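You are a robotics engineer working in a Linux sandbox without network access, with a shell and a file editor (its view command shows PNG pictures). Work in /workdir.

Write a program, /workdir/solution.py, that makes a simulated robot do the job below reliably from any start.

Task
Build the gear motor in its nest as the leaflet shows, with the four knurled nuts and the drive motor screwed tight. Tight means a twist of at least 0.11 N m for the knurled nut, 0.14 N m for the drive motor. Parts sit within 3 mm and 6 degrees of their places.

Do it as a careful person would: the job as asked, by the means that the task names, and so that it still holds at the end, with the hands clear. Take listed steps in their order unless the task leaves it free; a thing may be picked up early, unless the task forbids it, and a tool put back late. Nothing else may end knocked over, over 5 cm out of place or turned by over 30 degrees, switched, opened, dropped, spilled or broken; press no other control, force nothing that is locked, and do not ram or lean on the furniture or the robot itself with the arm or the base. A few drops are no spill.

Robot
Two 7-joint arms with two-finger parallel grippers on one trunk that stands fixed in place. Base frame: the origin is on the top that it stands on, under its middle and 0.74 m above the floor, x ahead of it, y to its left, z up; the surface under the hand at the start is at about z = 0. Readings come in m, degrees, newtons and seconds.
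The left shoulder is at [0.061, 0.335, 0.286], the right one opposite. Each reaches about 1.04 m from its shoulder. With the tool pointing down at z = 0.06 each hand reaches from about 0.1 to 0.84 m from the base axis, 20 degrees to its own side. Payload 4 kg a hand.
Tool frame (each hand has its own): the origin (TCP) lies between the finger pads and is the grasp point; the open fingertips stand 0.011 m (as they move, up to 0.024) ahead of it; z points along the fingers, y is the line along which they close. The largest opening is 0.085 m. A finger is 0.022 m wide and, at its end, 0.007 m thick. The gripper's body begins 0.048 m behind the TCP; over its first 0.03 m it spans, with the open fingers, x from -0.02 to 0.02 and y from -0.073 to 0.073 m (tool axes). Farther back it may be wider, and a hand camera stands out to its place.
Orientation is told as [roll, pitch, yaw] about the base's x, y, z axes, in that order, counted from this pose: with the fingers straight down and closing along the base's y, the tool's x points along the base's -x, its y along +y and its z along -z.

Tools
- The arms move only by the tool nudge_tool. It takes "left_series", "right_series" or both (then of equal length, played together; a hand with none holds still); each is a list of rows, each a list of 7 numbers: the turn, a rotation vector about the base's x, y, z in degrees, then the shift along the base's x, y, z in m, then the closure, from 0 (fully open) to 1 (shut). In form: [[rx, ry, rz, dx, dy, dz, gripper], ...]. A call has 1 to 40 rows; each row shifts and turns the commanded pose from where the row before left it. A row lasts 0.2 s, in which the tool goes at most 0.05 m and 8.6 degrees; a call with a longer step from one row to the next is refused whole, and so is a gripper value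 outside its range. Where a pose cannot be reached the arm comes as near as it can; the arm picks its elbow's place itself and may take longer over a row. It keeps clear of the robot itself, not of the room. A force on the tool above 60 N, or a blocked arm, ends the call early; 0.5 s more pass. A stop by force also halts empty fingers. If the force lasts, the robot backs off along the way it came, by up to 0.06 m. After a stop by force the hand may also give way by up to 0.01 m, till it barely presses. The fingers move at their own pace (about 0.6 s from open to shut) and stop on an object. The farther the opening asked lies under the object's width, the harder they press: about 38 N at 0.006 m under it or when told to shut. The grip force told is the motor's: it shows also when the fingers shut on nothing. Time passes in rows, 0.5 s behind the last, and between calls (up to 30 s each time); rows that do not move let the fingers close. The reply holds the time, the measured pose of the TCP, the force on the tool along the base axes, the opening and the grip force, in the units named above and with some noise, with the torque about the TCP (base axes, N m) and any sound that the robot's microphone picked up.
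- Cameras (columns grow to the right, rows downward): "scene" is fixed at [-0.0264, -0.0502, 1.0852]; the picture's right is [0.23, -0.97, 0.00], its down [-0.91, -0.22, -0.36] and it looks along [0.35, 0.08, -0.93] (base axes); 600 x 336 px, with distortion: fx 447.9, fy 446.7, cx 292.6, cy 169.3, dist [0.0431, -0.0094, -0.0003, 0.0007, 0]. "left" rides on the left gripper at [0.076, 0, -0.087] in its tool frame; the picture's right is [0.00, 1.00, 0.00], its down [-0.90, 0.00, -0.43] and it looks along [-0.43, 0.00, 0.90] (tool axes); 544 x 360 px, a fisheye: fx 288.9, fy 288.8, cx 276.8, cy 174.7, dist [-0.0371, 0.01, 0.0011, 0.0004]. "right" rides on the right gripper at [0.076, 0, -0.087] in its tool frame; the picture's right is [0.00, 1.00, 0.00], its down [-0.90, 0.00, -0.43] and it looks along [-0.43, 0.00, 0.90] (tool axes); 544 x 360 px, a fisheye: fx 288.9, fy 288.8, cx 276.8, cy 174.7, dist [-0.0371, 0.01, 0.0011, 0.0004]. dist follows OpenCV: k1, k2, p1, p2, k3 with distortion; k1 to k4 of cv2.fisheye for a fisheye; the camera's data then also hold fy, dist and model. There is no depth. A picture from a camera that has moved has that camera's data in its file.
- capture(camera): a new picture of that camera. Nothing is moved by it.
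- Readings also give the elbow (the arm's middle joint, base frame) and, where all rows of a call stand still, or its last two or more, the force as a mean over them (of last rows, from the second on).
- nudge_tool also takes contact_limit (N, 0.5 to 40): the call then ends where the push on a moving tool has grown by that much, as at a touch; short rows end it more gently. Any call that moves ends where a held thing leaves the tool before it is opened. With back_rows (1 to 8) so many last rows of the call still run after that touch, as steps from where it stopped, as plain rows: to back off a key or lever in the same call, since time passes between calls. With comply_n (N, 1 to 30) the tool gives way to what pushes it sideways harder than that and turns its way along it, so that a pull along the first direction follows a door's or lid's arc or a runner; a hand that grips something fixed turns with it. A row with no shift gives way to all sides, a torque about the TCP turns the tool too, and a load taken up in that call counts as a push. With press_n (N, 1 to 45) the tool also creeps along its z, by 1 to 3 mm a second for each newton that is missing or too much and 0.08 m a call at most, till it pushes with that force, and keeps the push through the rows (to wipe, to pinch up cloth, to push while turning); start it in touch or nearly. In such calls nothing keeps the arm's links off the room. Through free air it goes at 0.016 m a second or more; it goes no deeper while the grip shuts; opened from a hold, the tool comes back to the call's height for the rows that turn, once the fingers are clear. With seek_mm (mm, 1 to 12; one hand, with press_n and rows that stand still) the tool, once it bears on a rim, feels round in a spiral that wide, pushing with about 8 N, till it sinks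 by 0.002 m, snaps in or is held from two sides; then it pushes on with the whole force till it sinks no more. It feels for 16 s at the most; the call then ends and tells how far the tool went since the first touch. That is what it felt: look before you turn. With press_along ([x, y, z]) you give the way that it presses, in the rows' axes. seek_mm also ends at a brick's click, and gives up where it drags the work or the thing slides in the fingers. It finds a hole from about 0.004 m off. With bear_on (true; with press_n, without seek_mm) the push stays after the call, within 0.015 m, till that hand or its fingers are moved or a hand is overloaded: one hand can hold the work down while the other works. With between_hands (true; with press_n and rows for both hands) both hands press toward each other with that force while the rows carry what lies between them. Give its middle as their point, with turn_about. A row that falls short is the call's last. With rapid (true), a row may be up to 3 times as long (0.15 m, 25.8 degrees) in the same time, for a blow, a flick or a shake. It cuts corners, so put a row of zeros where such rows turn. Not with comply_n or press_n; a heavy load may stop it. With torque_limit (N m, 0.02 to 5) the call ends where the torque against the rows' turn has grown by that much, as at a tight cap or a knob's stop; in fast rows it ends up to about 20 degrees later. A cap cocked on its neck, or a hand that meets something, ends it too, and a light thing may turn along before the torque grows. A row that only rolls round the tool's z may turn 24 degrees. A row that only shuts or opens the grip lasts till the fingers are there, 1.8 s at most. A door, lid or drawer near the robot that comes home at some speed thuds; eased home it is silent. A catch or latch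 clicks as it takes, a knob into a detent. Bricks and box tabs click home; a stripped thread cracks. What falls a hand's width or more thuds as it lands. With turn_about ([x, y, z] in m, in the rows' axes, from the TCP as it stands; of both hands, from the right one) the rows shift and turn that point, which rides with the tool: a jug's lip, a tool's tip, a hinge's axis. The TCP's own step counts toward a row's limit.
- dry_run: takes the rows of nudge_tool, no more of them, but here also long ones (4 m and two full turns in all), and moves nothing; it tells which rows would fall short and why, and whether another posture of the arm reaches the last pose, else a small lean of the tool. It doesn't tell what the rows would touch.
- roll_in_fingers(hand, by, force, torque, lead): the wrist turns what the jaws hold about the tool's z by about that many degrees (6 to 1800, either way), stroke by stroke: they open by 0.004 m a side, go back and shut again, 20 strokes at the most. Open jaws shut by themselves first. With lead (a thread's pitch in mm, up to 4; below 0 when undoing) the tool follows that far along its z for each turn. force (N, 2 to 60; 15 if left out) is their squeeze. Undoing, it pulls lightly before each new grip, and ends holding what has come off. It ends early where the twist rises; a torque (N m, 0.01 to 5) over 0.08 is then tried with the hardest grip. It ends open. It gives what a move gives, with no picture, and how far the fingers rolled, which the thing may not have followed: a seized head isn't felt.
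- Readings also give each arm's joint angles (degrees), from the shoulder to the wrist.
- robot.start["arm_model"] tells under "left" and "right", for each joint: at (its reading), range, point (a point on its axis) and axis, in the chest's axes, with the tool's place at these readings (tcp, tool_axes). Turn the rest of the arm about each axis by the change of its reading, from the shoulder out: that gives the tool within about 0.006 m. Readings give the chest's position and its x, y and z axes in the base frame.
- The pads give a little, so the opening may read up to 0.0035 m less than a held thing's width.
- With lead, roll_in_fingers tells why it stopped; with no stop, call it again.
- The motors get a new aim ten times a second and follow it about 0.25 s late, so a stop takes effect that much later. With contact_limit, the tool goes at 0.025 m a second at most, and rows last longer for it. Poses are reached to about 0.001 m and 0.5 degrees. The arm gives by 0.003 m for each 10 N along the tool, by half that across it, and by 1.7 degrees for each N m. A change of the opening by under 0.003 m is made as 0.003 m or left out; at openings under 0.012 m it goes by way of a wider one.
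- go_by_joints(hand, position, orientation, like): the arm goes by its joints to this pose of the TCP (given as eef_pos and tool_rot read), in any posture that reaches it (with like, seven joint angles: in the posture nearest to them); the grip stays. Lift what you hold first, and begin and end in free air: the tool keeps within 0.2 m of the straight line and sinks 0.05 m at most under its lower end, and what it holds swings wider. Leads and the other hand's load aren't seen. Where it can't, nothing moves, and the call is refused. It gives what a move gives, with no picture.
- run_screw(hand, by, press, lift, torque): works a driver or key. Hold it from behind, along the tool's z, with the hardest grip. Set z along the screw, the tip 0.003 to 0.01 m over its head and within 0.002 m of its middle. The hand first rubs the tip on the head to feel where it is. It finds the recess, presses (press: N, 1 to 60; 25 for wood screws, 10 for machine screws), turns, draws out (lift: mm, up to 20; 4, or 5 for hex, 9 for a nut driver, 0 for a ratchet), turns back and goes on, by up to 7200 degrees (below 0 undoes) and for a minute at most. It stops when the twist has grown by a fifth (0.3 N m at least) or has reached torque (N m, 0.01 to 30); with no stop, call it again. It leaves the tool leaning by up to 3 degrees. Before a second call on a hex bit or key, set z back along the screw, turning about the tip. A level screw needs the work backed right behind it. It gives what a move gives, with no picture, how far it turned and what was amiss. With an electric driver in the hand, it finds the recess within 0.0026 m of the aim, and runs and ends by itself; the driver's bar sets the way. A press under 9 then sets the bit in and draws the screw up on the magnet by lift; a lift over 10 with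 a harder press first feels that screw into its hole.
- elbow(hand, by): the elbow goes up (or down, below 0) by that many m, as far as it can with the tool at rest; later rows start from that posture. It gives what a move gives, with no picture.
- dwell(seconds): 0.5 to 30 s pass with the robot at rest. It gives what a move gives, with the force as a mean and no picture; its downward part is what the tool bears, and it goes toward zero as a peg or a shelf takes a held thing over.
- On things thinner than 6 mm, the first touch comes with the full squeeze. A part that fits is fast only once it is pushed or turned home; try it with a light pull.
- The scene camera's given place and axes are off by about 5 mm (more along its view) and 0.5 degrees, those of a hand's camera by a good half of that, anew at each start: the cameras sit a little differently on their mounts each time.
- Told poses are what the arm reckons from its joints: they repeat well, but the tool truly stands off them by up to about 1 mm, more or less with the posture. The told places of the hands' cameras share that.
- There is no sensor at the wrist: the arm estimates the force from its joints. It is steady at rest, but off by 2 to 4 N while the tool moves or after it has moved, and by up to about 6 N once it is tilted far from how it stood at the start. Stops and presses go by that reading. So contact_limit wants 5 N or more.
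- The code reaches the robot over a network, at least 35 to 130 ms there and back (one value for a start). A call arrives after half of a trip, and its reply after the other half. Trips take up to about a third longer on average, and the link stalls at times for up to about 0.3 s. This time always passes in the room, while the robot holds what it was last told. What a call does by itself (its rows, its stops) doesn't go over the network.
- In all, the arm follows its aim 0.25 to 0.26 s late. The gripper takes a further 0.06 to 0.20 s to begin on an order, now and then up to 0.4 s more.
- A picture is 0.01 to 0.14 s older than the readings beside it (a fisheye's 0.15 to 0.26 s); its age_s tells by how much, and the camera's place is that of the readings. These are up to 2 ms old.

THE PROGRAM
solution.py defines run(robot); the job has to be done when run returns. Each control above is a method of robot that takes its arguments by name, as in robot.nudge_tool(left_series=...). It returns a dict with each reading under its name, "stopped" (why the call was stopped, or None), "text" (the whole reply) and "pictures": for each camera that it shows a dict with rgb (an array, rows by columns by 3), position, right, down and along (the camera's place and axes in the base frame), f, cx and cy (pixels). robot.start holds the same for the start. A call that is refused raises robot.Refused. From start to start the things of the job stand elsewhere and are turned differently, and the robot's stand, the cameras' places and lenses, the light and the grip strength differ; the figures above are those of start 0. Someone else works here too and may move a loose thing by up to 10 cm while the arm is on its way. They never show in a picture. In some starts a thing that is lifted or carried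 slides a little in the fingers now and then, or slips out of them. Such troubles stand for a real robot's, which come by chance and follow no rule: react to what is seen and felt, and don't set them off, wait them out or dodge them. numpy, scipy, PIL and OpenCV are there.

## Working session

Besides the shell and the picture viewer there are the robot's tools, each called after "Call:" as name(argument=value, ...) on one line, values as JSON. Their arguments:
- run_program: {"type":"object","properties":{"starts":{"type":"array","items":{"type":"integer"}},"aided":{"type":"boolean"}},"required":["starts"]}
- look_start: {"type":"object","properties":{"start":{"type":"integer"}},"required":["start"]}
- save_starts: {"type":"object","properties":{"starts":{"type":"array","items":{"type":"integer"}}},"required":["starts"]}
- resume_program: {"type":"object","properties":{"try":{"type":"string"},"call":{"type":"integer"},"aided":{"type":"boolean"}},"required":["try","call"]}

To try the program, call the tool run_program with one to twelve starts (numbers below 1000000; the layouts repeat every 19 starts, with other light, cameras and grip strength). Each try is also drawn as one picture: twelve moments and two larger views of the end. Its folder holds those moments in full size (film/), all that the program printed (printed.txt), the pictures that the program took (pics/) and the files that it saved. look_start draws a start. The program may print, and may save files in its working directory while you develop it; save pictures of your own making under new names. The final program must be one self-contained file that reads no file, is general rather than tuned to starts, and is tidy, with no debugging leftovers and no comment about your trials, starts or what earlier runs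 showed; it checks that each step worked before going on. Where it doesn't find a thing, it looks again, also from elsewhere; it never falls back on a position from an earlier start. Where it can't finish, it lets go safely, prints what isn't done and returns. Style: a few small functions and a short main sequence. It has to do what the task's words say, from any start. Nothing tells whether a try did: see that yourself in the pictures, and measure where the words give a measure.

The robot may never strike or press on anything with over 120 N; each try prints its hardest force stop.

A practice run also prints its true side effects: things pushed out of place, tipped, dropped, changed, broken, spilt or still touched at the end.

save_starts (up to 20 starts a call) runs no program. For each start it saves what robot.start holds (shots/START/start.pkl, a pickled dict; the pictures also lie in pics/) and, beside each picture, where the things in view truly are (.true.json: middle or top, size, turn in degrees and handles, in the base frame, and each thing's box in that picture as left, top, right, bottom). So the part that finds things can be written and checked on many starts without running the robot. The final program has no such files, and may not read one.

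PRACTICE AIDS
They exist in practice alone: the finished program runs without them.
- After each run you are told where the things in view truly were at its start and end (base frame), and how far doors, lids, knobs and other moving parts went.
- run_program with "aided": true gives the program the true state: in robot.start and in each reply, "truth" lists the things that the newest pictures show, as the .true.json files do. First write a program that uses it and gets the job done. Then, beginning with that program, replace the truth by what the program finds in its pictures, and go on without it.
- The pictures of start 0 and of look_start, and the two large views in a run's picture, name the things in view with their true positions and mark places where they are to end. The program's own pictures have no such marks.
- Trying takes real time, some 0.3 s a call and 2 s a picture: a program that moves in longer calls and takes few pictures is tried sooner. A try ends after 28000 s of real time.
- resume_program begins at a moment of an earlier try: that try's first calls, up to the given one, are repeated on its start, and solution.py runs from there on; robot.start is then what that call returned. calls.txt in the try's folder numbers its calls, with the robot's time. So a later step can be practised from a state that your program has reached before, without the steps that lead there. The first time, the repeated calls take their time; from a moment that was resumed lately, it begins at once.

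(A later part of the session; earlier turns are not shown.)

Call:
run_program(starts=[2,3,5,7,8,10,12,13,14,15,16,17], aided=true)

```text
start 2: the program ran to its end; ended at 1058 s after 693 calls; force stops 0; side effects: none; picture: runs/024_start2/film.png
truly, at the start (base frame, m): output flange middle [0.443, 0.362, 0.036], turned -162.0 degrees; bronze bush middle [0.231, 0.4, 0.009], turned 116.0 degrees; output carrier middle [0.115, -0.157, 0.027], turned -15.0 degrees; black carrier middle [0.4, -0.115, 0.049], turned -92.0 degrees; brass planet gear middle [0.165, 0.162, 0.005], turned 28.0 degrees; brass planet gear middle [0.231, 0.103, 0.005], turned -94.0 degrees; brass planet gear middle [0.377, 0.379, 0.005], turned -59.0 degrees; white planet gear middle [0.223, 0.283, 0.005], turned 49.0 degrees; white planet gear middle [0.505, 0.062, 0.005], turned -41.0 degrees; white planet gear middle [0.217, -0.243, 0.005], turned 85.0 degrees; grey ring gear middle [0.466, 0.176, 0.012], turned -58.0 degrees; black ring gear middle [0.254, -0.116, 0.008], turned -170.0 degrees; motor plate middle [0.487, -0.123, 0.006], turned 86.0 degrees; knurled nut middle [0.361, -0.25, 0.007], turned 151.0 degrees; knurled nut middle [0.36, 0.004, 0.007], turned 50.0 degrees; knurled nut middle [0.279, -0.209, 0.007], turned -80.0 degrees
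truly, at the end (base frame, m): output flange middle [0.34, 0.1, 0.068], turned -180.0 degrees; output carrier middle [0.34, 0.1, 0.043], turned 32.0 degrees; black carrier middle [0.34, 0.1, 0.073], turned -91.0 degrees; brass planet gear middle [0.346, 0.112, 0.065], turned -60.0 degrees; white planet gear middle [0.347, 0.089, 0.081], turned -116.0 degrees; white planet gear middle [0.347, 0.111, 0.081], turned 158.0 degrees; white planet gear middle [0.328, 0.101, 0.081], turned -49.0 degrees; grey ring gear middle [0.339, 0.1, 0.06], turned -90.0 degrees; black ring gear middle [0.339, 0.1, 0.079], turned -90.0 degrees; motor plate middle [0.339, 0.1, 0.093], turned 180.0 degrees; knurled nut middle [0.361, -0.25, 0.007], turned 151.0 degrees; knurled nut middle [0.36, 0.004, 0.007], turned 50.0 degrees; knurled nut middle [0.279, -0.209, 0.007], turned -80.0 degrees; knurled nut middle [0.33, -0.327, 0.007], turned -39.0 degrees; drive motor middle [0.4, -0.181, 0.056], turned 0.0 degrees
in place: motor plate

start 3: the program ran to its end; ended at 4244 s after 3154 calls; force stops 0; side effects: none; picture: runs/024_start3/film.png
truly, at the start (base frame, m): output flange middle [0.117, 0.23, 0.036], turned 84.0 degrees; bronze bush middle [0.518, 0.223, 0.009], turned -24.0 degrees; output carrier middle [0.236, 0.115, 0.027], turned -115.0 degrees; black carrier middle [0.4, -0.015, 0.049], turned -92.0 degrees; brass planet gear middle [0.186, 0.191, 0.005], turned 132.0 degrees; brass planet gear middle [0.281, 0.25, 0.005], turned 156.0 degrees; brass planet gear middle [0.202, 0.443, 0.005], turned 34.0 degrees; white planet gear middle [0.148, 0.022, 0.005], turned -85.0 degrees; white planet gear middle [0.348, 0.089, 0.005], turned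 -169.0 degrees; white planet gear middle [0.31, -0.008, 0.005], turned 66.0 degrees; grey ring gear middle [0.455, 0.32, 0.012], turned -86.0 degrees; black ring gear middle [0.274, -0.249, 0.008], turned 96.0 degrees; motor plate middle [0.356, -0.172, 0.006], turned -161.0 degrees; knurled nut middle [0.493, -0.186, 0.007], turned 164.0 degrees; knurled nut middle [0.068, -0.086, 0.007], turned -18.0 degrees; knurled nut middle [0.186, 0.1, 0.007], turned -80.0 degrees
truly, at the end (base frame, m): output flange middle [0.34, 0.2, 0.068], turned -90.0 degrees; output carrier middle [0.34, 0.199, 0.043], turned 30.0 degrees; black carrier middle [0.4, -0.015, 0.049], turned -92.0 degrees; brass planet gear middle [0.347, 0.211, 0.065], turned -144.0 degrees; brass planet gear middle [0.281, 0.25, 0.005], turned 156.0 degrees; brass planet gear middle [0.327, 0.199, 0.065], turned -40.0 degrees; white planet gear middle [0.148, 0.022, 0.005], turned -85.0 degrees; white planet gear middle [0.348, 0.089, 0.005], turned -169.0 degrees; white planet gear middle [0.31, -0.008, 0.005], turned 66.0 degrees; grey ring gear middle [0.455, 0.32, 0.012], turned -86.0 degrees; black ring gear middle [0.274, -0.249, 0.008], turned 96.0 degrees; motor plate middle [0.356, -0.172, 0.006], turned -161.0 degrees; knurled nut middle [0.493, -0.186, 0.007], turned 164.0 degrees; knurled nut middle [0.068, -0.086, 0.007], turned -18.0 degrees; knurled nut middle [0.186, 0.1, 0.007], turned -80.0 degrees; knurled nut middle [0.167, -0.031, 0.007], turned 136.0 degrees
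Stopped: the brass planet gear could not be put in. Not done: brass planet gear, grey ring gear, black carrier, white planet gear, white planet gear, wh

start 5: the program ran to its end; ended at 2861 s after 1541 calls; force stops 0; side effects: none; picture: runs/024_start5/film.png
truly, at the start (base frame, m): output flange middle [0.314, 0.298, 0.036], turned 86.0 degrees; bronze bush middle [0.326, 0.113, 0.009], turned 101.0 degrees; output carrier middle [0.209, -0.005, 0.027], turned 30.0 degrees; black carrier middle [0.4, -0.215, 0.049], turned -92.0 degrees; brass planet gear middle [0.433, 0.135, 0.005], turned 36.0 degrees; brass planet gear middle [0.345, 0.073, 0.005], turned 144.0 degrees; brass planet gear middle [0.193, 0.377, 0.005], turned -79.0 degrees; white planet gear middle [0.373, -0.071, 0.005], turned -3.0 degrees; white planet gear middle [0.213, -0.175, 0.005], turned 69.0 degrees; white planet gear middle [0.258, -0.079, 0.005], turned -136.0 degrees; grey ring gear middle [0.087, 0.154, 0.012], turned 134.0 degrees; black ring gear middle [0.206, -0.265, 0.008], turned -35.0 degrees; motor plate middle [0.125, -0.012, 0.006], turned -173.0 degrees; knurled nut middle [0.454, -0.335, 0.007], turned 90.0 degrees; knurled nut middle [0.362, -0.311, 0.007], turned 106.0 degrees; knurled nut middle [0.326, -0.186, 0.007], turned -140.0 degrees
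truly, at the end (base frame, m): output flange middle [0.34, 0.0, 0.068], turned 89.0 degrees; output carrier middle [0.341, 0.0, 0.043], turned 150.0 degrees; black carrier middle [0.4, -0.215, 0.049], turned -92.0 degrees; brass planet gear middle [0.347, -0.011, 0.065], turned -42.0 degrees; brass planet gear middle [0.328, 0.0, 0.065], turned 141.0 degrees; brass planet gear middle [0.348, 0.011, 0.065], turned -108.0 degrees; white planet gear middle [0.373, -0.071, 0.005], turned -3.0 degrees; white planet gear middle [0.213, -0.175, 0.005], turned 69.0 degrees; white planet gear middle [0.258, -0.079, 0.005], turned -136.0 degrees; grey ring gear middle [0.087, 0.154, 0.012], turned 134.0 degrees; black ring gear middle [0.206, -0.265, 0.008], turned -35.0 degrees; motor plate middle [0.125, -0.012, 0.006], turned -173.0 degrees; knurled nut middle [0.439, 0.141, 0.007], turned -63.0 degrees; knurled nut middle [0.362, -0.311, 0.007], turned 106.0 degrees; knurled nut middle [0.326, -0.186, 0.007], turned -140.0 degrees; knurled nut middle [0.338, 0.157, 0.007], turned 60.0 degrees
Stopped: the brass planet gear could not be put in. Not done: brass planet gear, grey ring gear, black carrier, white planet gear, white planet gear, wh

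start 7: the program ran to its end; ended at 3557 s after 3065 calls; force stops 1, the hardest at 90 N; side effects: none; picture: runs/024_start7/film.png
truly, at the start (base frame, m): output flange middle [0.301, 0.429, 0.036], turned -61.0 degrees; bronze bush middle [0.254, 0.241, 0.009], turned -171.0 degrees; output carrier middle [0.23, 0.078, 0.027], turned -12.0 degrees; black carrier middle [0.4, -0.115, 0.049], turned -92.0 degrees; brass planet gear middle [0.31, 0.173, 0.005], turned 73.0 degrees; brass planet gear middle [0.203, 0.232, 0.005], turned -81.0 degrees; brass planet gear middle [0.398, 0.193, 0.005], turned 47.0 degrees; white planet gear middle [0.056, -0.224, 0.005], turned -78.0 degrees; white planet gear middle [0.245, -0.426, 0.005], turned -102.0 degrees; white planet gear middle [0.47, -0.047, 0.005], turned -160.0 degrees; grey ring gear middle [0.25, 0.303, 0.012], turned -78.0 degrees; black ring gear middle [0.303, -0.061, 0.008], turned -28.0 degrees; motor plate middle [0.147, 0.066, 0.006], turned -83.0 degrees; knurled nut middle [0.49, -0.279, 0.007], turned -43.0 degrees; knurled nut middle [0.271, -0.196, 0.007], turned -159.0 degrees; knurled nut middle [0.258, -0.249, 0.007], turned -37.0 degrees
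truly, at the end (base frame, m): output flange middle [0.341, 0.099, 0.068], turned 0.0 degrees; output carrier middle [0.34, 0.1, 0.043], turned 29.0 degrees; black carrier middle [0.359, 0.26, 0.012], turned -13.0 degrees; brass planet gear middle [0.346, 0.089, 0.066], turned -171.0 degrees; brass planet gear middle [0.346, 0.11, 0.065], turned -78.0 degrees; white planet gear middle [0.056, -0.224, 0.005], turned -78.0 degrees; white planet gear middle [0.245, -0.426, 0.005], turned -102.0 degrees; white planet gear middle [0.47, -0.047, 0.005], turned -160.0 degrees; grey ring gear middle [0.341, 0.099, 0.072], turned -90.0 degrees; black ring gear middle [0.303, -0.061, 0.008], turned -28.0 degrees; motor plate middle [0.147, 0.066, 0.006], turned -83.0 degrees; knurled nut middle [0.49, -0.279, 0.007], turned -43.0 degrees; knurled nut middle [0.271, -0.196, 0.007], turned -159.0 degrees; knurled nut middle [0.258, -0.249, 0.007], turned -37.0 degrees; knurled nut middle [0.28, -0.298, 0.007], turned -158.0 degrees; drive motor middle [0.4, -0.181, 0.056], turned 0.0 degrees
Stopped: the black carrier could not be put in. Not done: black carrier, white planet gear, white planet gear, white planet gear, black ring gear, m

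start 8: the program ran to its end; ended at 3896 s after 2420 calls; force stops 0; side effects: none; picture: runs/024_start8/film.png
truly, at the start (base frame, m): output flange middle [0.183, -0.248, 0.036], turned 105.0 degrees; bronze bush middle [0.409, -0.252, 0.009], turned 178.0 degrees; output carrier middle [0.768, -0.018, 0.027], turned -175.0 degrees; black carrier middle [0.665, 0.05, 0.049], turned -2.0 degrees; brass planet gear middle [0.356, -0.014, 0.005], turned 47.0 degrees; brass planet gear middle [0.299, 0.008, 0.005], turned -112.0 degrees; brass planet gear middle [0.345, -0.08, 0.005], turned 24.0 degrees; white planet gear middle [0.751, -0.082, 0.005], turned -106.0 degrees; white planet gear middle [0.546, 0.104, 0.005], turned -70.0 degrees; white planet gear middle [0.885, -0.124, 0.005], turned 146.0 degrees; grey ring gear middle [0.393, -0.137, 0.012], turned 9.0 degrees; black ring gear middle [0.509, -0.096, 0.008], turned 177.0 degrees; motor plate middle [0.671, -0.097, 0.006], turned -8.0 degrees; knurled nut middle [0.867, -0.217, 0.007], turned 39.0 degrees; knurled nut middle [0.651, 0.11, 0.007], turned -49.0 degrees; knurled nut middle [0.652, -0.199, 0.007], turned 83.0 degrees
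truly, at the end (base frame, m): output flange middle [0.449, -0.009, 0.068], turned 90.0 degrees; black carrier middle [0.455, -0.013, 0.079], turned -123.0 degrees; brass planet gear middle [0.457, 0.002, 0.065], turned 177.0 degrees; brass planet gear middle [0.444, -0.021, 0.067], turned -116.0 degrees; white planet gear middle [0.448, -0.006, 0.09], turned -31.0 degrees; white planet gear middle [0.445, 0.004, 0.071], turned -1.0 degrees; white planet gear middle [0.435, -0.011, 0.075], turned 92.0 degrees; grey ring gear middle [0.449, -0.009, 0.06], turned 90.0 degrees; black ring gear middle [0.509, -0.096, 0.008], turned 177.0 degrees; motor plate middle [0.671, -0.097, 0.006], turned -8.0 degrees; knurled nut middle [0.867, -0.217, 0.007], turned 39.0 degrees; knurled nut middle [0.651, 0.11, 0.007], turned -49.0 degrees; knurled nut middle [0.652, -0.199, 0.007], turned 83.0 degrees; knurled nut middle [0.527, 0.01, 0.007], turned -178.0 degrees; drive motor middle [0.731, 0.05, 0.056], turned 90.0 degrees; gear motor leaflet middle [0.477, 0.262, 0.133], turned -6.0 degrees
Stopped: the white planet gear could not be put in. Not done: white planet gear, white planet gear, black ring gear, motor plate

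start 10: the program ran to its end; ended at 1294 s after 856 calls; force stops 0; side effects: none; picture: runs/024_start10/film.png
truly, at the start (base frame, m): output flange middle [0.351, 0.262, 0.036], turned 103.0 degrees; bronze bush middle [0.16, 0.074, 0.009], turned 158.0 degrees; output carrier middle [0.38, -0.045, 0.035], turned -79.0 degrees; black carrier middle [0.4, -0.215, 0.049], turned -92.0 degrees; brass planet gear middle [0.084, 0.213, 0.005], turned 80.0 degrees; brass planet gear middle [0.567, 0.232, 0.005], turned -106.0 degrees; brass planet gear middle [0.233, 0.307, 0.005], turned -118.0 degrees; white planet gear middle [0.267, -0.202, 0.005], turned -10.0 degrees; white planet gear middle [0.368, -0.465, 0.005], turned -22.0 degrees; white planet gear middle [0.301, -0.151, 0.005], turned -37.0 degrees; grey ring gear middle [0.343, 0.169, 0.012], turned 9.0 degrees; black ring gear middle [0.268, -0.405, 0.008], turned -98.0 degrees; motor plate middle [0.215, -0.126, 0.006], turned -143.0 degrees; knurled nut middle [0.356, -0.251, 0.007], turned 119.0 degrees; knurled nut middle [0.251, -0.241, 0.007], turned 151.0 degrees; knurled nut middle [0.196, -0.34, 0.007], turned 45.0 degrees
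truly, at the end (base frame, m): output flange middle [0.341, 0.0, 0.068], turned 0.0 degrees; black carrier middle [0.341, 0.001, 0.073], turned -90.0 degrees; white planet gear middle [0.347, -0.01, 0.081], turned 34.0 degrees; white planet gear middle [0.348, 0.012, 0.081], turned 86.0 degrees; white planet gear middle [0.328, 0.001, 0.081], turned 1.0 degrees; grey ring gear middle [0.341, 0.0, 0.06], turned -90.0 degrees; black ring gear middle [0.341, 0.001, 0.079], turned 0.0 degrees; motor plate middle [0.341, 0.0, 0.093], turned -90.0 degrees; knurled nut middle [0.356, -0.251, 0.007], turned 119.0 degrees; knurled nut middle [0.251, -0.241, 0.007], turned 151.0 degrees; knurled nut middle [0.196, -0.34, 0.007], turned 45.0 degrees; knurled nut middle [0.314, -0.213, 0.007], turned 180.0 degrees; drive motor middle [0.4, -0.281, 0.056], turned 0.0 degrees
in place: motor plate

start 12: the program ran to its end; ended at 1003 s after 660 calls; force stops 0; side effects: none; picture: runs/024_start12/film.png
truly, at the start (base frame, m): output flange middle [0.177, 0.317, 0.036], turned -101.0 degrees; bronze bush middle [0.416, 0.165, 0.009], turned 144.0 degrees; output carrier middle [0.264, 0.018, 0.027], turned -16.0 degrees; black carrier middle [0.35, -0.065, 0.049], turned -92.0 degrees; brass planet gear middle [0.299, 0.253, 0.005], turned -68.0 degrees; brass planet gear middle [0.254, 0.319, 0.005], turned -138.0 degrees; brass planet gear middle [0.169, 0.207, 0.005], turned 131.0 degrees; white planet gear middle [0.468, -0.071, 0.005], turned -77.0 degrees; white planet gear middle [0.167, -0.091, 0.005], turned 80.0 degrees; white planet gear middle [0.369, 0.117, 0.005], turned -57.0 degrees; grey ring gear middle [0.425, 0.411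, 0.012], turned 16.0 degrees; black ring gear middle [0.084, 0.118, 0.008], turned -7.0 degrees; motor plate middle [0.551, -0.151, 0.006], turned -158.0 degrees; knurled nut middle [0.125, 0.043, 0.007], turned 21.0 degrees; knurled nut middle [0.231, 0.09, 0.007], turned -63.0 degrees; knurled nut middle [0.295, -0.209, 0.007], turned -165.0 degrees
truly, at the end (base frame, m): output flange middle [0.29, 0.15, 0.068], turned 90.0 degrees; black carrier middle [0.289, 0.151, 0.073], turned 29.0 degrees; white planet gear middle [0.296, 0.162, 0.081], turned -33.0 degrees; white planet gear middle [0.295, 0.14, 0.081], turned -179.0 degrees; white planet gear middle [0.276, 0.151, 0.081], turned 23.0 degrees; grey ring gear middle [0.289, 0.151, 0.06], turned 0.0 degrees; black ring gear middle [0.29, 0.15, 0.079], turned -90.0 degrees; motor plate middle [0.29, 0.151, 0.093], turned -90.0 degrees; knurled nut middle [0.125, 0.043, 0.007], turned 21.0 degrees; knurled nut middle [0.231, 0.09, 0.007], turned -63.0 degrees; knurled nut middle [0.295, -0.209, 0.007], turned -165.0 degrees; knurled nut middle [0.171, -0.333, 0.007], turned -6.0 degrees; drive motor middle [0.35, -0.131, 0.056], turned 0.0 degrees
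in place: motor plate

start 13: the program ran to its end; ended at 2394 s after 1314 calls; force stops 0; side effects: none; picture: runs/024_start13/film.png
truly, at the start (base frame, m): output flange middle [0.111, 0.194, 0.036], turned 65.0 degrees; bronze bush middle [0.472, 0.157, 0.009], turned 97.0 degrees; output carrier middle [0.489, -0.173, 0.026], turned 65.0 degrees; black carrier middle [0.4, -0.215, 0.049], turned -92.0 degrees; brass planet gear middle [0.272, 0.429, 0.005], turned 53.0 degrees; brass planet gear middle [0.175, 0.109, 0.005], turned -15.0 degrees; brass planet gear middle [0.405, -0.038, 0.005], turned -86.0 degrees; white planet gear middle [0.329, -0.099, 0.005], turned 136.0 degrees; white planet gear middle [0.275, 0.043, 0.005], turned 60.0 degrees; white planet gear middle [0.186, -0.214, 0.005], turned 51.0 degrees; grey ring gear middle [0.295, 0.283, 0.012], turned 134.0 degrees; black ring gear middle [0.472, -0.082, 0.008], turned -63.0 degrees; motor plate middle [0.476, -0.242, 0.006], turned 166.0 degrees; knurled nut middle [0.37, -0.469, 0.007], turned 114.0 degrees; knurled nut middle [0.163, -0.382, 0.007], turned 77.0 degrees; knurled nut middle [0.308, -0.159, 0.007], turned -158.0 degrees
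truly, at the end (base frame, m): output flange middle [0.34, 0.0, 0.068], turned 90.0 degrees; bronze bush middle [0.341, 0.0, 0.045], turned 142.0 degrees; output carrier middle [0.196, -0.028, 0.026], turned -27.0 degrees; black carrier middle [0.4, -0.215, 0.049], turned -92.0 degrees; brass planet gear middle [0.272, 0.429, 0.005], turned 53.0 degrees; brass planet gear middle [0.175, 0.109, 0.005], turned -15.0 degrees; brass planet gear middle [0.405, -0.038, 0.005], turned -86.0 degrees; white planet gear middle [0.329, -0.099, 0.005], turned 136.0 degrees; white planet gear middle [0.275, 0.043, 0.005], turned 60.0 degrees; white planet gear middle [0.186, -0.214, 0.005], turned 51.0 degrees; grey ring gear middle [0.295, 0.283, 0.012], turned 134.0 degrees; black ring gear middle [0.472, -0.082, 0.008], turned -63.0 degrees; motor plate middle [0.476, -0.242, 0.006], turned 166.0 degrees; knurled nut middle [0.37, -0.469, 0.007], turned 114.0 degrees; knurled nut middle [0.163, -0.382, 0.007], turned 77.0 degrees; knurled nut middle [0.308, -0.159, 0.007], turned -158.0 degrees
Stopped: the output carrier could not be put in. Not done: output carrier, brass planet gear, brass planet gear, brass planet gear, grey ring gear, b

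start 14: the program ran to its end; ended at 5393 s after 3717 calls; force stops 0; side effects: none; picture: runs/024_start14/film.png
truly, at the start (base frame, m): output flange middle [0.404, 0.23, 0.036], turned -129.0 degrees; bronze bush middle [0.298, 0.012, 0.009], turned 73.0 degrees; output carrier middle [0.192, 0.004, 0.027], turned 142.0 degrees; black carrier middle [0.4, -0.115, 0.049], turned -92.0 degrees; brass planet gear middle [0.208, 0.423, 0.005], turned -146.0 degrees; brass planet gear middle [0.216, 0.162, 0.005], turned 8.0 degrees; brass planet gear middle [0.386, 0.433, 0.005], turned 31.0 degrees; white planet gear middle [0.261, 0.14, 0.005], turned 101.0 degrees; white planet gear middle [0.35, -0.185, 0.005], turned -158.0 degrees; white planet gear middle [0.309, -0.078, 0.005], turned 51.0 degrees; grey ring gear middle [0.492, 0.131, 0.012], turned -21.0 degrees; black ring gear middle [0.497, -0.307, 0.008], turned -67.0 degrees; motor plate middle [0.205, -0.21, 0.006], turned -170.0 degrees; knurled nut middle [0.418, -0.369, 0.007], turned 57.0 degrees; knurled nut middle [0.249, -0.086, 0.007], turned 96.0 degrees; knurled nut middle [0.477, -0.224, 0.007], turned 83.0 degrees
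truly, at the end (base frame, m): output flange middle [0.34, 0.1, 0.068], turned -90.0 degrees; black carrier middle [0.343, 0.101, 0.073], turned -145.0 degrees; white planet gear middle [0.356, 0.102, 0.081], turned -64.0 degrees; white planet gear middle [0.336, 0.111, 0.081], turned -81.0 degrees; white planet gear middle [0.326, 0.099, 0.081], turned 87.0 degrees; grey ring gear middle [0.341, 0.1, 0.06], turned 89.0 degrees; black ring gear middle [0.497, -0.307, 0.008], turned -67.0 degrees; motor plate middle [0.205, -0.21, 0.006], turned -170.0 degrees; knurled nut middle [0.418, -0.369, 0.007], turned 57.0 degrees; knurled nut middle [0.249, -0.086, 0.007], turned 96.0 degrees; knurled nut middle [0.477, -0.224, 0.007], turned 83.0 degrees; knurled nut middle [0.36, 0.259, 0.007], turned -56.0 degrees; drive motor middle [0.4, -0.181, 0.056], turned 0.0 degrees
Stopped: the white planet gear could not be put in. Not done: white planet gear, black ring gear, motor plate

start 15: the program ran to its end; ended at 1121 s after 775 calls; force stops 0; side effects: none; picture: runs/024_start15/film.png
truly, at the start (base frame, m): output flange middle [0.25, 0.012, 0.036], turned 163.0 degrees; bronze bush middle [0.211, 0.362, 0.009], turned -109.0 degrees; output carrier middle [0.376, 0.249, 0.027], turned -42.0 degrees; black carrier middle [0.4, -0.165, 0.049], turned -92.0 degrees; brass planet gear middle [0.218, 0.125, 0.005], turned -95.0 degrees; brass planet gear middle [0.26, 0.347, 0.005], turned -104.0 degrees; brass planet gear middle [0.189, 0.081, 0.005], turned 141.0 degrees; white planet gear middle [0.324, -0.255, 0.005], turned -36.0 degrees; white planet gear middle [0.147, 0.1, 0.005], turned 66.0 degrees; white planet gear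 middle [0.352, -0.16, 0.005], turned -30.0 degrees; grey ring gear middle [0.464, 0.03, 0.012], turned -71.0 degrees; black ring gear middle [0.241, -0.263, 0.008], turned -165.0 degrees; motor plate middle [0.114, -0.226, 0.006], turned 167.0 degrees; knurled nut middle [0.219, -0.129, 0.007], turned 161.0 degrees; knurled nut middle [0.355, -0.298, 0.007], turned -100.0 degrees; knurled nut middle [0.123, -0.065, 0.007], turned 95.0 degrees
truly, at the end (base frame, m): output flange middle [0.34, 0.05, 0.068], turned 90.0 degrees; black carrier middle [0.34, 0.051, 0.073], turned -88.0 degrees; white planet gear middle [0.347, 0.04, 0.081], turned -62.0 degrees; white planet gear middle [0.346, 0.063, 0.081], turned -145.0 degrees; grey ring gear middle [0.341, 0.051, 0.06], turned -90.0 degrees; black ring gear middle [0.34, 0.051, 0.079], turned -90.0 degrees; motor plate middle [0.34, 0.05, 0.093], turned 90.0 degrees; knurled nut middle [0.219, -0.129, 0.007], turned 161.0 degrees; knurled nut middle [0.355, -0.298, 0.007], turned -100.0 degrees; knurled nut middle [0.123, -0.065, 0.007], turned 95.0 degrees; knurled nut middle [0.461, -0.065, 0.007], turned 86.0 degrees; drive motor middle [0.4, -0.231, 0.056], turned 0.0 degrees
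in place: motor plate

start 16: the program ran to its end; ended at 1006 s after 646 calls; force stops 0; side effects: none; picture: runs/024_start16/film.png
truly, at the start (base frame, m): output flange middle [0.35, 0.113, 0.036], turned -152.0 degrees; bronze bush middle [0.307, 0.509, 0.009], turned -109.0 degrees; output carrier middle [0.115, 0.122, 0.027], turned -97.0 degrees; black carrier middle [0.3, -0.065, 0.049], turned -92.0 degrees; brass planet gear middle [0.381, 0.304, 0.005], turned 6.0 degrees; brass planet gear middle [0.374, 0.179, 0.005], turned 12.0 degrees; brass planet gear middle [0.131, 0.355, 0.005], turned -165.0 degrees; white planet gear middle [0.291, 0.324, 0.005], turned -109.0 degrees; white planet gear middle [0.226, -0.274, 0.005], turned 79.0 degrees; white planet gear middle [0.1, -0.055, 0.005], turned -138.0 degrees; grey ring gear middle [0.404, 0.446, 0.012], turned 27.0 degrees; black ring gear middle [0.18, 0.054, 0.008], turned -6.0 degrees; motor plate middle [0.346, -0.263, 0.006], turned 179.0 degrees; knurled nut middle [0.351, -0.144, 0.007], turned 76.0 degrees; knurled nut middle [0.352, 0.018, 0.007], turned -105.0 degrees; knurled nut middle [0.215, -0.221, 0.007], turned -158.0 degrees
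truly, at the end (base frame, m): output flange middle [0.24, 0.149, 0.068], turned -90.0 degrees; black carrier middle [0.24, 0.149, 0.073], turned -89.0 degrees; white planet gear middle [0.247, 0.138, 0.081], turned 112.0 degrees; white planet gear middle [0.228, 0.149, 0.081], turned -55.0 degrees; white planet gear middle [0.247, 0.161, 0.081], turned 63.0 degrees; grey ring gear middle [0.24, 0.149, 0.06], turned -90.0 degrees; black ring gear middle [0.24, 0.149, 0.079], turned 0.0 degrees; motor plate middle [0.24, 0.15, 0.093], turned -90.0 degrees; knurled nut middle [0.351, -0.144, 0.007], turned 76.0 degrees; knurled nut middle [0.352, 0.018, 0.007], turned -105.0 degrees; knurled nut middle [0.215, -0.221, 0.007], turned -158.0 degrees; knurled nut middle [0.245, 0.016, 0.007], turned 139.0 degrees; drive motor middle [0.3, -0.131, 0.056], turned 0.0 degrees
in place: motor plate

start 17: the program ran to its end; ended at 2551 s after 1355 calls; force stops 0; side effects: none; picture: runs/024_start17/film.png
truly, at the start (base frame, m): output flange middle [0.26, 0.097, 0.036], turned 0.0 degrees; bronze bush middle [0.131, 0.415, 0.009], turned 107.0 degrees; output carrier middle [0.073, -0.141, 0.027], turned -118.0 degrees; black carrier middle [0.4, -0.115, 0.049], turned -92.0 degrees; brass planet gear middle [0.127, 0.195, 0.005], turned 180.0 degrees; brass planet gear middle [0.248, 0.409, 0.005], turned -48.0 degrees; brass planet gear middle [0.205, 0.226, 0.005], turned -116.0 degrees; white planet gear middle [0.24, 0.189, 0.005], turned -157.0 degrees; white planet gear middle [0.45, -0.087, 0.005], turned -175.0 degrees; white planet gear middle [0.164, -0.3, 0.005], turned -27.0 degrees; grey ring gear middle [0.343, 0.393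, 0.012], turned 132.0 degrees; black ring gear middle [0.461, 0.116, 0.008], turned 179.0 degrees; motor plate middle [0.127, 0.058, 0.006], turned 136.0 degrees; knurled nut middle [0.513, -0.133, 0.007], turned 43.0 degrees; knurled nut middle [0.312, -0.215, 0.007], turned -145.0 degrees; knurled nut middle [0.128, -0.18, 0.007], turned -102.0 degrees
truly, at the end (base frame, m): output flange middle [0.34, 0.1, 0.068], turned 180.0 degrees; bronze bush middle [0.34, 0.1, 0.046], turned 107.0 degrees; output carrier middle [0.053, -0.056, 0.013], turned 63.0 degrees; black carrier middle [0.4, -0.115, 0.049], turned -92.0 degrees; brass planet gear middle [0.127, 0.195, 0.005], turned 180.0 degrees; brass planet gear middle [0.248, 0.409, 0.005], turned -48.0 degrees; brass planet gear middle [0.205, 0.226, 0.005], turned -116.0 degrees; white planet gear middle [0.24, 0.189, 0.005], turned -157.0 degrees; white planet gear middle [0.45, -0.087, 0.005], turned -175.0 degrees; white planet gear middle [0.164, -0.3, 0.005], turned -27.0 degrees; grey ring gear middle [0.343, 0.393, 0.012], turned 132.0 degrees; black ring gear middle [0.461, 0.116, 0.008], turned 179.0 degrees; motor plate middle [0.127, 0.058, 0.006], turned 136.0 degrees; knurled nut middle [0.513, -0.133, 0.007], turned 43.0 degrees; knurled nut middle [0.312, -0.215, 0.007], turned -145.0 degrees; knurled nut middle [0.128, -0.18, 0.007], turned -102.0 degrees
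Stopped: the output carrier could not be put in. Not done: output carrier, brass planet gear, brass planet gear, brass planet gear, grey ring gear, b
```

```bash
cd /workdir; awk '/== brass planet/{n++} n>=3' runs/024_start3/log.txt | cut -c1-190 | head -40
```

```text
 1744 == brass planet gear real 1519
 1748   plan [282. 250.  10.] y-0.0 right tw36 t-0 direct room -1.7092036829469437 m102 
 1754    fit sight v246 q1.00 d [0.63 0.07 0.  ] y-0.0 z10.0
 1757    fit sight v247 q1.00 d [-0.06  0.04  0.06] y-0.0 z10.1
 1764    lower grasp left 2.07 [0.3 0.9 0.9] [-0.1  0.6]
 1765   GRASP BLOCKED
 1765   plan [281.57 250.11  10.  ] y-0.0 right tw66 t-0 direct room -1.7092036829469466 m90 BLOCKED 1
 1769    fit sight v248 q1.00 d [0.64 0.3  0.  ] y-0.0 z10.0
 1772    fit sight v249 q1.00 d [-0.02  0.05  0.61] y-0.0 z10.6
 1777    lower grasp left 2.17 [-0.8 -1.1  3.6] [0.  0.7]
 1778   GRASP BLOCKED
 1778   plan [281.62 250.35  10.  ] y-0.0 right tw-69 t-0 direct room -1.7092036829469466 m101 BLOCKED 2
 1786    fit sight v250 q1.00 d [0.44 0.56 0.  ] y-0.0 z10.0
 1788    fit sight v251 q0.97 d [ 0.09 -0.4  -0.14] y-0.0 z9.9
 1796    lower grasp left 2.27 [-0.2 -0.1  2. ] [0.3 0. ]
 1797   GRASP BLOCKED
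 1797   plan [281.53 250.16  10.  ] y-0.0 right tw96 t-0 direct room -1.7092036829469466 m80 BLOCKED 3
 1806    fit sight v252 q1.00 d [0.36 0.12 0.  ] y-0.0 z10.0
 1809    fit sight v253 q1.00 d [-0.02  0.18  0.87] y-0.0 z10.9
 1815    lower grasp left 2.07 [-1.3 -0.5  2.4] [-0.1  0.5]
 1816   GRASP BLOCKED
 1816   plan [281.34 250.3   10.  ] y-0.0 right tw-99 t-0 direct room -1.7092036829469466 m102 BLOCKED 4
 1826    fit sight v254 q1.00 d [0.54 0.4  0.  ] y-0.0 z10.0
 1828    fit sight v255 q0.96 d [ 0.03 -0.18  0.48] y-0.0 z10.5
 1836    lower grasp left 2.17 [-1.5 -0.1  2.7] [0.2 0.7]
 1837   GRASP BLOCKED
 1837   plan [281.57 250.22  10.  ] y-0.0 right tw-129 t-0 direct room -1.7092036829469466 m102 BLOCKED 5
 1842    fit sight v256 q1.00 d [0.7  0.16 0.  ] y-0.0 z10.0
 1844    fit sight v257 q0.99 d [ 0.15 -0.07  0.8 ] y-0.0 z10.8
 1849    lower grasp left 2.07 [ 0.5 -0.5  3.3] [ 0.  -0.1]
 1850   GRASP BLOCKED
 1850   plan [281.85 250.09  10.  ] y-0.0 right tw80 t-0 RESTAGE room -0.4399691866216685 m75 BLOCKED 6
 1860    fit sight v258 q1.00 d [0.69 0.07 0.  ] y-0.0 z10.0
 1863    fit sight v259 q1.00 d [0.04 0.17 0.29] y-0.0 z10.3
 1868    lower grasp left 2.07 [-0.1  0.1  1.6] [0.8 0.5]
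 1869   GRASP BLOCKED
 1869    TROUBLE ['pick'] the fingers do not get at it
brass planet gear: the fingers do not get at it; trying again
 1942 survey 15
 1942   plan [282. 250.  10.] y-0.0 right tw36 t-0 direct room -1.7092036829469437 m102 
```

```bash
cd /workdir && awk '/== brass planet/{n++} n>=3' runs/024_start5/log.txt | cut -c1-190 | head -50
```

```text
  615 == brass planet gear real 612
  615   plan [434. 136.  10.] y-0.0 right tw-6 t-0 direct room 10.0 m125 
  620    fit sight v74 q1.00 d [0.4  0.17 0.  ] y-0.0 z10.0
  622    fit sight v75 q0.98 d [ 0.44 -0.02  2.37] y-0.0 z12.4
  633   picked w15.1 f 25.0 [ -0.13   0.   -19.62] y0.0
  638    held v76 q0.91 [0.05 0.19 2.25]
  638    TRUE held [ 1.49  1.33 -5.68] top -0.7 tilt 1
  638    TRUE held [ 23.66   5.18 -59.62] top -54.7 tilt 0
  638    TRUE held [ 14.98 -16.47 -59.54] top -54.7 tilt 0
  650    lower insert left 0.30 [-0.1 -1.4  3. ] [0.  0.1]
  663    fit inspect v78 q0.80 d [-0.59 -0.09  2.21] y-0.0 z71.9
  663    fit inspect v78 q0.81 d [-0.6  -0.02 -0.96] y-0.0 z72.2
  663    inspect 2.541252598607798 carrier [1.65 0.19 0.  ] y-0.0
  676    lower grasp left 2.53 [-0.3 -0.5  3.9] [0.2 0.5]
  677   GRASP BLOCKED
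  677    TROUBLE ['leave', 'take_again'] the fingers do not get at it in the nest
brass planet gear: the fingers do not get at it in the nest; trying again
  771 survey 19
  771   plan [ 618. -534.   10.] y-0.0 right tw134 t-15 RESTAGE room -41.53949511235574 m53 
  782    fit sight v98 q0.65 d [0.46 0.61 0.  ] y-0.0 z10.0
  785    fit sight v99 q0.42 d [ 0.24 -0.05  0.33] y-0.0 z10.3
  785    TROUBLE ['search', 'sight'] what lies there does not look like it
  785   plan [ 618. -520.   10.] y-0.0 right tw133 t-15 RESTAGE room -41.289303368756634 m63 
  789    fit sight v100 q0.56 d [-0.34 -0.04  0.  ] y-0.0 z10.0
  792    fit sight v101 q0.32 d [ 0.12 -0.62  0.5 ] y-0.0 z10.5
  792    TROUBLE ['search', 'sight'] what lies there does not look like it
  792    strays [[ 456.25 -334.91]
 [ 364.53 -309.6 ]
 [  50.4  -201.7 ]
 [ 327.4  -183.75]
 [ 376.   -162.  ]]
  824    make_out v104 q0.40 [ 456.25 -334.91] [ 456.93 -339.2    10.  ] y-0.0 cpu 0
  824    TRUE knurled nut [ 454. -335.    7.] 0
  824    TROUBLE ['search', 'examine'] what lies there does not look like it
  845    make_out v107 q0.37 [ 364.53 -309.6 ] [ 360.17 -305.75    8.  ] y119.9 t90.0 cpu 0
  845    TRUE knurled nut [ 362. -311.    7.] 0
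  845    TROUBLE ['search', 'examine'] what lies there does not look like it
  874    make_out v110 q0.43 [  50.4 -201.7] [  47.91 -209.54    8.  ] y-114.7 t90.0 cpu 0
  874    TRUE knurled nut [  51. -204.    7.] 0
  874    TROUBLE ['search', 'examine'] what lies there does not look like it
  898    make_out v113 q0.37 [ 327.4  -183.75] [ 321.68 -184.33    8.  ] y170.0 t90.0 cpu 0
  898    TRUE knurled nut [ 326. -186.    7.] 0
  898    TROUBLE ['search', 'examine'] what lies there does not look like it
  925    make_out v116 q0.20 [ 376. -162.] [ 378.88 -148.68    8.  ] y95.8 t90.0 cpu 0
  925    TROUBLE ['search', 'examine'] what lies there does not look like it
  925    TROUBLE ['search'] it was not found
brass planet gear: it was not found; trying again
 1021 survey 19
 1021   plan [ 620. -518.   10.] y-0.0 right tw133 t-15 RESTAGE room -43.547713281054 m62 
 1032    fit sight v136 q0.58 d [0.17 0.01 0.  ] y-0.0 z10.0
```

```bash
cd /workdir && awk '/== brass planet/{n++} n>=1' runs/024_start7/log.txt | grep -v "fit sight" | cut -c1-170 | head -75
```

```text
  399 == brass planet gear real 377
  399   plan [398. 194.  10.] y-0.0 right tw63 t-0 direct room 10.0 m99 
  417   picked w14.7 f 20.7 [  0.16  -0.   -19.36] y0.0
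  422    held v59 q1.00 [0.04 0.04 0.77]
  422    TRUE held [-0.13  0.63 -5.44] top -0.4 tilt 0
  434    lower insert left 0.00 [-1.7  0.9  0.1] [0.2 0. ]
  448    fit inspect v61 q0.89 d [-0.23  0.05  0.35] y-0.0 z70.1
  448    inspect 0 carrier [-0.29 -0.16  0.  ] y0.8
in place: brass planet gear
  448 == brass planet gear real 423
  448   plan [204. 232.  10.] y-0.0 right tw29 t-0 direct room 6.0 m48 
  463   picked w15.2 f 21.5 [  0.09   0.   -19.76] y-0.0
  467    held v64 q0.88 [-0.    0.04  0.97]
  467    TRUE held [ 1.3   0.77 -5.85] top -0.8 tilt 0
  467    TRUE held [-13.18  18.64 -59.85] top -54.8 tilt 0
  471    lower insert left 0.20 [-0.1  0.2  0.8] [ 0.2 -0.1]
  484    fit inspect v66 q0.80 d [ 0.12 -0.81  0.61] y0.0 z70.4
  484    inspect 0 carrier [-0.29 -0.16  0.  ] y4.5
in place: brass planet gear
  484 == brass planet gear real 456
  484   plan [310. 174.  10.] y-0.0 right tw26 t-0 RESTAGE room 6.0 m133 
  499   picked w15.7 f 19.6 [  7.2    0.   -19.46] y-0.0
  507    lower set_down left 6.04 [-1.1  0.4  1.5] [0.3 0.9]
  509   set down [380. 280.  10.] y-120.0
  516   plan [380. 280.  10.] y-120.0 left tw-6 t-0 direct room 10.0 m88 
  530   picked w15.7 f 20.3 [  0.15   0.   -19.43] y0.0
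  534    held v71 q1.00 [ 0.05 -0.    0.56]
  534    TRUE held [ 0.36  0.37 -5.48] top -0.5 tilt 0
  534    TRUE held [ 21.15   4.93 -60.55] top -55.5 tilt 0
  534    TRUE held [ 14.31 -16.48 -60.52] top -55.5 tilt 0
  543    lower insert left 0.10 [ 0.5 -1.1  0.4] [ 0.5 -0.5]
  544    STOP ['add', 'leave', 'true_carrier', 'call'] stopped in row 1 (left hand): the force on the tool passed its limit at 90 N (the readings are from after the stop)
  558    fit inspect v73 q0.29 d [ 0.33  0.69 -0.45] y-0.0 z69.1
  558    fit inspect v73 q0.23 d [ 0.4   1.14 -0.58] y-0.0 z70.2
  558    inspect None carrier [-0.29 -0.16  0.  ] y-0.0
  567    TROUBLE ['leave', 'take_again', 'grasp'] it is not in the fingers
brass planet gear: it is not in the fingers; trying again
  657 survey 18
  668   plan [140.  24.  10.] y-0.0 left tw-29 t-0 RESTAGE room 2.0 m30 
  679    TROUBLE ['search', 'sight'] what lies there does not look like it
  686   plan [ 618. -468.   10.] y-0.0 right tw96 t-15 RESTAGE room -42.034834356902934 m53 
  691    TROUBLE ['search', 'sight'] it is not where it was seen
  691    strays [[ 140.32   22.61]
 [ 280.14 -297.37]
 [ 489.69 -278.4 ]
 [ 271.03 -195.74]
 [ 257.91 -248.83]
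 [  51.1  -489.16]
 [ 376.72 -152.17]
 [ 377.14  -61.71]]
  716    make_out v97 q0.68 [140.32  22.61] [138.09  27.67   8.  ] y105.2 t90.0 cpu 0
  716    TRUE brass planet gear [140.  23.   7.] 90
  723   plan [138.09  27.67   8.  ] y105.2 t90.0 left tw1 t-20 RESTAGE room -7.138700857015664 m33 
  740   picked w15.7 f 22.7 [  5.96   0.   -23.27] y-0.0 t110.0
  752    lower set_down left 5.87 [ 1.3 -2.6 -0.2] [-0.6 -0.3]
  781    make_out v100 q0.60 [380. 260.] [384.91 258.96   8.  ] y-14.0 t90.0 cpu 0
  781    TRUE brass planet gear [380. 260.   7.] 90
  781   set down [384.91 258.96   8.  ] y-14.0 t90.0
  781   plan [384.91 258.96   8.  ] y-14.0 t90.0 left tw-1 t-35 RESTAGE room -4.346078372511889 m173 
  797   picked w15.7 f 23.6 [ -6.12  -0.   -20.04] y-180.0 t55.0
  809    lower set_down left 12.42 [ 0.  -1.5 -2.2] [ 0.1 -0.2]
  820   set down [380. 260.  10.] y-75.0
  820   plan [380. 260.  10.] y-75.0 right tw-2 t-0 direct room 10.0 m52 
  838   picked w15.2 f 20.9 [  0.33   0.   -19.36] y-0.0
  844    held v103 q0.97 [0.01 0.03 0.58]
  844    TRUE held [ 12.43   0.98 -70.79] top -59.8 tilt 90
  844    TRUE held [ 0.57 -0.16 -5.84] top -0.8 tilt 1
  844    TRUE held [-14.36  20.06 -60.79] top -55.8 tilt 1
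  856    lower insert left 0.40 [-0.5  0.   1.9] [-0.1  0.2]
  869    fit inspect v105 q0.64 d [-0.7   0.72  1.33] y0.0 z71.1
  869    inspect 0 carrier [-0.29 -0.16  0.  ] y-1.2
in place: brass planet gear
  869 == grey ring gear real 797
  869   plan [250. 302.  23.] y-77.1 right tw30 t-0 direct room 10.0 m63 
  884   picked w56.0 f 26.6 [ 0.13  0.   -3.46] y-0.0
```

```bash
cd /workdir && awk '/== output carrier/{n++} n>=1' runs/024_start8/log.txt | grep -v "fit sight" | cut -c1-170 | head -95
```

```text
  378 == output carrier real 358
  378   plan [768.  -18.   43.5] y-0.0 right tw43 t25 RESTAGE room 10.0 m54 
  388    pins 93.0 [94.5, 92.5]
  388   plan [766.96 -17.78  43.5 ] y-27.0 right tw47 t25 RESTAGE room 10.0 m50 
  395    pins 93.5 [93.25, 93.75]
  408   picked w38.1 f 25.6 [  1.48   0.   -15.48] y90.0
  421    lower set_down left 6.34 [ 0.4 -1.7 -1.2] [-0.6  0.3]
  429   set down [280.  100.   43.5] y-30.0
  429   plan [280.  100.   43.5] y-30.0 left tw-14 t-0 direct room 10.0 m89 
  437    pins 90.0 [88.0, 90.0]
  444   picked w38.1 f 25.4 [ -0.17   0.   -16.05] y-150.0
  448    held v56 q0.77 [ 0.06 -0.02  0.9 ]
  448    TRUE held [  0.11   0.46 -17.35] top -0.9 tilt 0
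  458    lower insert left 1.60 [-1.7  0.1  3.4] [0.2 0.7]
  478    fit inspect v60 q0.57 d [-1.04 -0.41  1.66] y0.0 z61.2
  478    pins 31.25 [30.75, 31.75, 32.75, 23.75]
  478    inspect 0 carrier [1.4  0.17 0.  ] y1.3
in place: output carrier
  478 == brass planet gear real 448
  478   plan [356. -14.  10.] y-0.0 left tw-116 t-0 direct room 8.0 m195 
  490   picked w14.7 f 24.5 [ -0.06   0.   -19.25] y-0.0
  496    held v63 q0.88 [ 0.02 -0.01 -1.17]
  496    TRUE held [-0.24  0.44 -6.46] top -1.5 tilt 1
  503    lower insert left -0.30 [-0.9 -0.6  0.3] [0.  0.2]
  516    fit inspect v65 q0.85 d [ 0.28 -0.18  0.27] y-0.0 z70.1
  516    inspect 0 carrier [1.4  0.17 0.  ] y-0.1
in place: brass planet gear
  516 == brass planet gear real 485
  516   plan [344. -80.  10.] y-0.0 left tw-5 t-0 direct room 10.0 m152 
  534   picked w15.7 f 23.4 [ -0.17   0.   -19.75] y-0.0
  539    held v68 q0.97 [-0.02 -0.04 -0.24]
  539    TRUE held [ 10.78 -20.2  -60.7 ] top -55.8 tilt 0
  539    TRUE held [-0.38 -0.15 -5.75] top -0.8 tilt 0
  546    lower insert left -0.20 [ 0.2 -0.1 -1.8] [-0.6  0.2]
  558    fit inspect v70 q0.84 d [-0.07 -0.62  0.56] y0.0 z70.4
  558    inspect 0 carrier [1.4  0.17 0.  ] y2.6
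in place: brass planet gear
  558 == brass planet gear real 522
  558   plan [298.   8.  10.] y-0.0 left tw9 t-0 direct room 10.0 m164 
  571   picked w14.7 f 24.0 [  0.31   0.   -19.05] y0.0
  576    held v73 q0.97 [ 0.01 -0.04  1.08]
  576    TRUE held [-13.96  17.04 -60.39] top -55.5 tilt 0
  576    TRUE held [ 0.64  0.31 -5.46] top -0.5 tilt 1
  576    TRUE held [-23.1   -3.88 -60.29] top -55.5 tilt 0
  582    lower insert left 0.30 [-1.6 -1.1 -0.8] [-0.5 -0.1]
  595    fit inspect v75 q0.80 d [-0.32  0.75  0.92] y0.0 z70.8
  595    inspect 0 carrier [1.4  0.17 0.  ] y0.5
in place: brass planet gear
  595 == grey ring gear real 566
  595   plan [ 392. -138.   23.] y-80.3 left tw-26 t-0 direct room 10.0 m115 
  616   picked w56.0 f 33.6 [ 0.02  0.   -3.65] y-180.0
  622    held v78 q0.86 [-0.05 -0.07 -0.03]
  622    TRUE held [ -0.18   0.33 -12.65] top -0.7 tilt 0
  631    lower insert left 1.60 [ 0.2 -0.9 -0.6] [0.4 0.4]
  643    fit inspect v80 q0.77 d [ 0.15 -0.13  0.26] y-0.4 z71.8
  643    inspect 0 carrier [1.4  0.17 0.  ] y0.5
in place: grey ring gear
  643 == black carrier real 614
  643   plan [664.   50.   50.6] y-0.0 left tw55 t-0 direct room -38.699014377751624 m53 
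  653    pins 28.75 [29.0, 28.5]
  653   plan [664.67  49.55  50.6 ] y28.8 left tw54 t-0 direct room -38.69901437775163 m52 
  659    pins 28.5 [30.25, 23.75]
  670   picked w38.1 f 25.3 [  0.36   0.   -18.75] y-180.0
  683    held v85 q0.53 [-0.01 -0.   -1.32]
  683    TRUE held [-0.24 -0.2  -3.35] top 0.1 tilt 0
  691    lower insert left 5.80 [-1.2 -1.5  0. ] [-0.2 -0.1]
  704    lower insert left 5.70 [-1.2 -0.4  1.2] [ 0.  -0.2]
  711    lower insert left 5.50 [-1.1  0.6  0.9] [ 0.7 -0.1]
  720    lower insert left 5.20 [-0.2 -1.3  0.1] [-0.1  0. ]
  727    lower insert left 5.00 [-1.6 -0.2  0.1] [0.9 0. ]
  738    lower insert left 4.20 [-2.9  1.2  6.6] [ 0.5 -0.6]
  759    fit inspect v89 q0.44 d [0.29 0.17 0.56] y0.0 z76.3
  759    pins 28.25 [60.75, 27.75, 29.5, 24.5]
  759    inspect 0 carrier [ 0.06 -0.4   0.  ] y-1.7
in place: black carrier
  759 == white planet gear real 788
  766   plan [750. -82.  10.] y-0.0 right tw-5 t15 RESTAGE room 10.0 m73 
  782   picked w15.7 f 22.7 [  2.87   0.   -18.55] y-0.0 t-15.0
  795    lower set_down left 6.54 [-2.  -1.6  0.5] [-0.1  0.4]
  802   set down [280. 100.  10.] y-120.0
  802   plan [280. 100.  10.] y-120.0 left tw1 t-0 direct room 10.0 m83 
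  821   picked w15.7 f 23.0 [ -0.26   0.   -19.55] y0.0
  825    held v94 q0.85 [-0.   -0.06  0.41]
  825    TRUE held [-0.07  0.23 -5.55] top -0.6 tilt 0
  828    lower insert left 0.40 [-0.2 -0.4  2. ] [-0.2  0.1]
  841    fit inspect v96 q0.66 d [ 0.55 -1.2   2.82] y0.0 z88.8
  841    fit inspect v96 q0.68 d [ 0.48 -1.28 -1.19] y0.0 z89.8
  841    inspect 3.8114258803850873 carrier [ 0.06 -0.4   0.  ] y-1.7
  857    STOP ['add', 'leave', 'take_again', 'grasp', 'call'] stopped in row 1 (left hand): the held thing left the tool; the commanded pose is now the measured one
  857    TROUBLE ['leave', 'take_again', 'grasp'] it is not in the fingers
white planet gear: it is not in the fingers; trying again
  939 survey 18
  939   plan [546. 104.  10.] y-0.0 right tw-121 t-25 RESTAGE room -0.21822210732973418 m155 
  953   plan [545.12 103.07  10.  ] y-0.0 right tw-126 t-15 RESTAGE room 2.0 m125 
  975   picked w15.7 f 22.9 [ -2.66   0.   -19.02] y-0.0 t15.0
```

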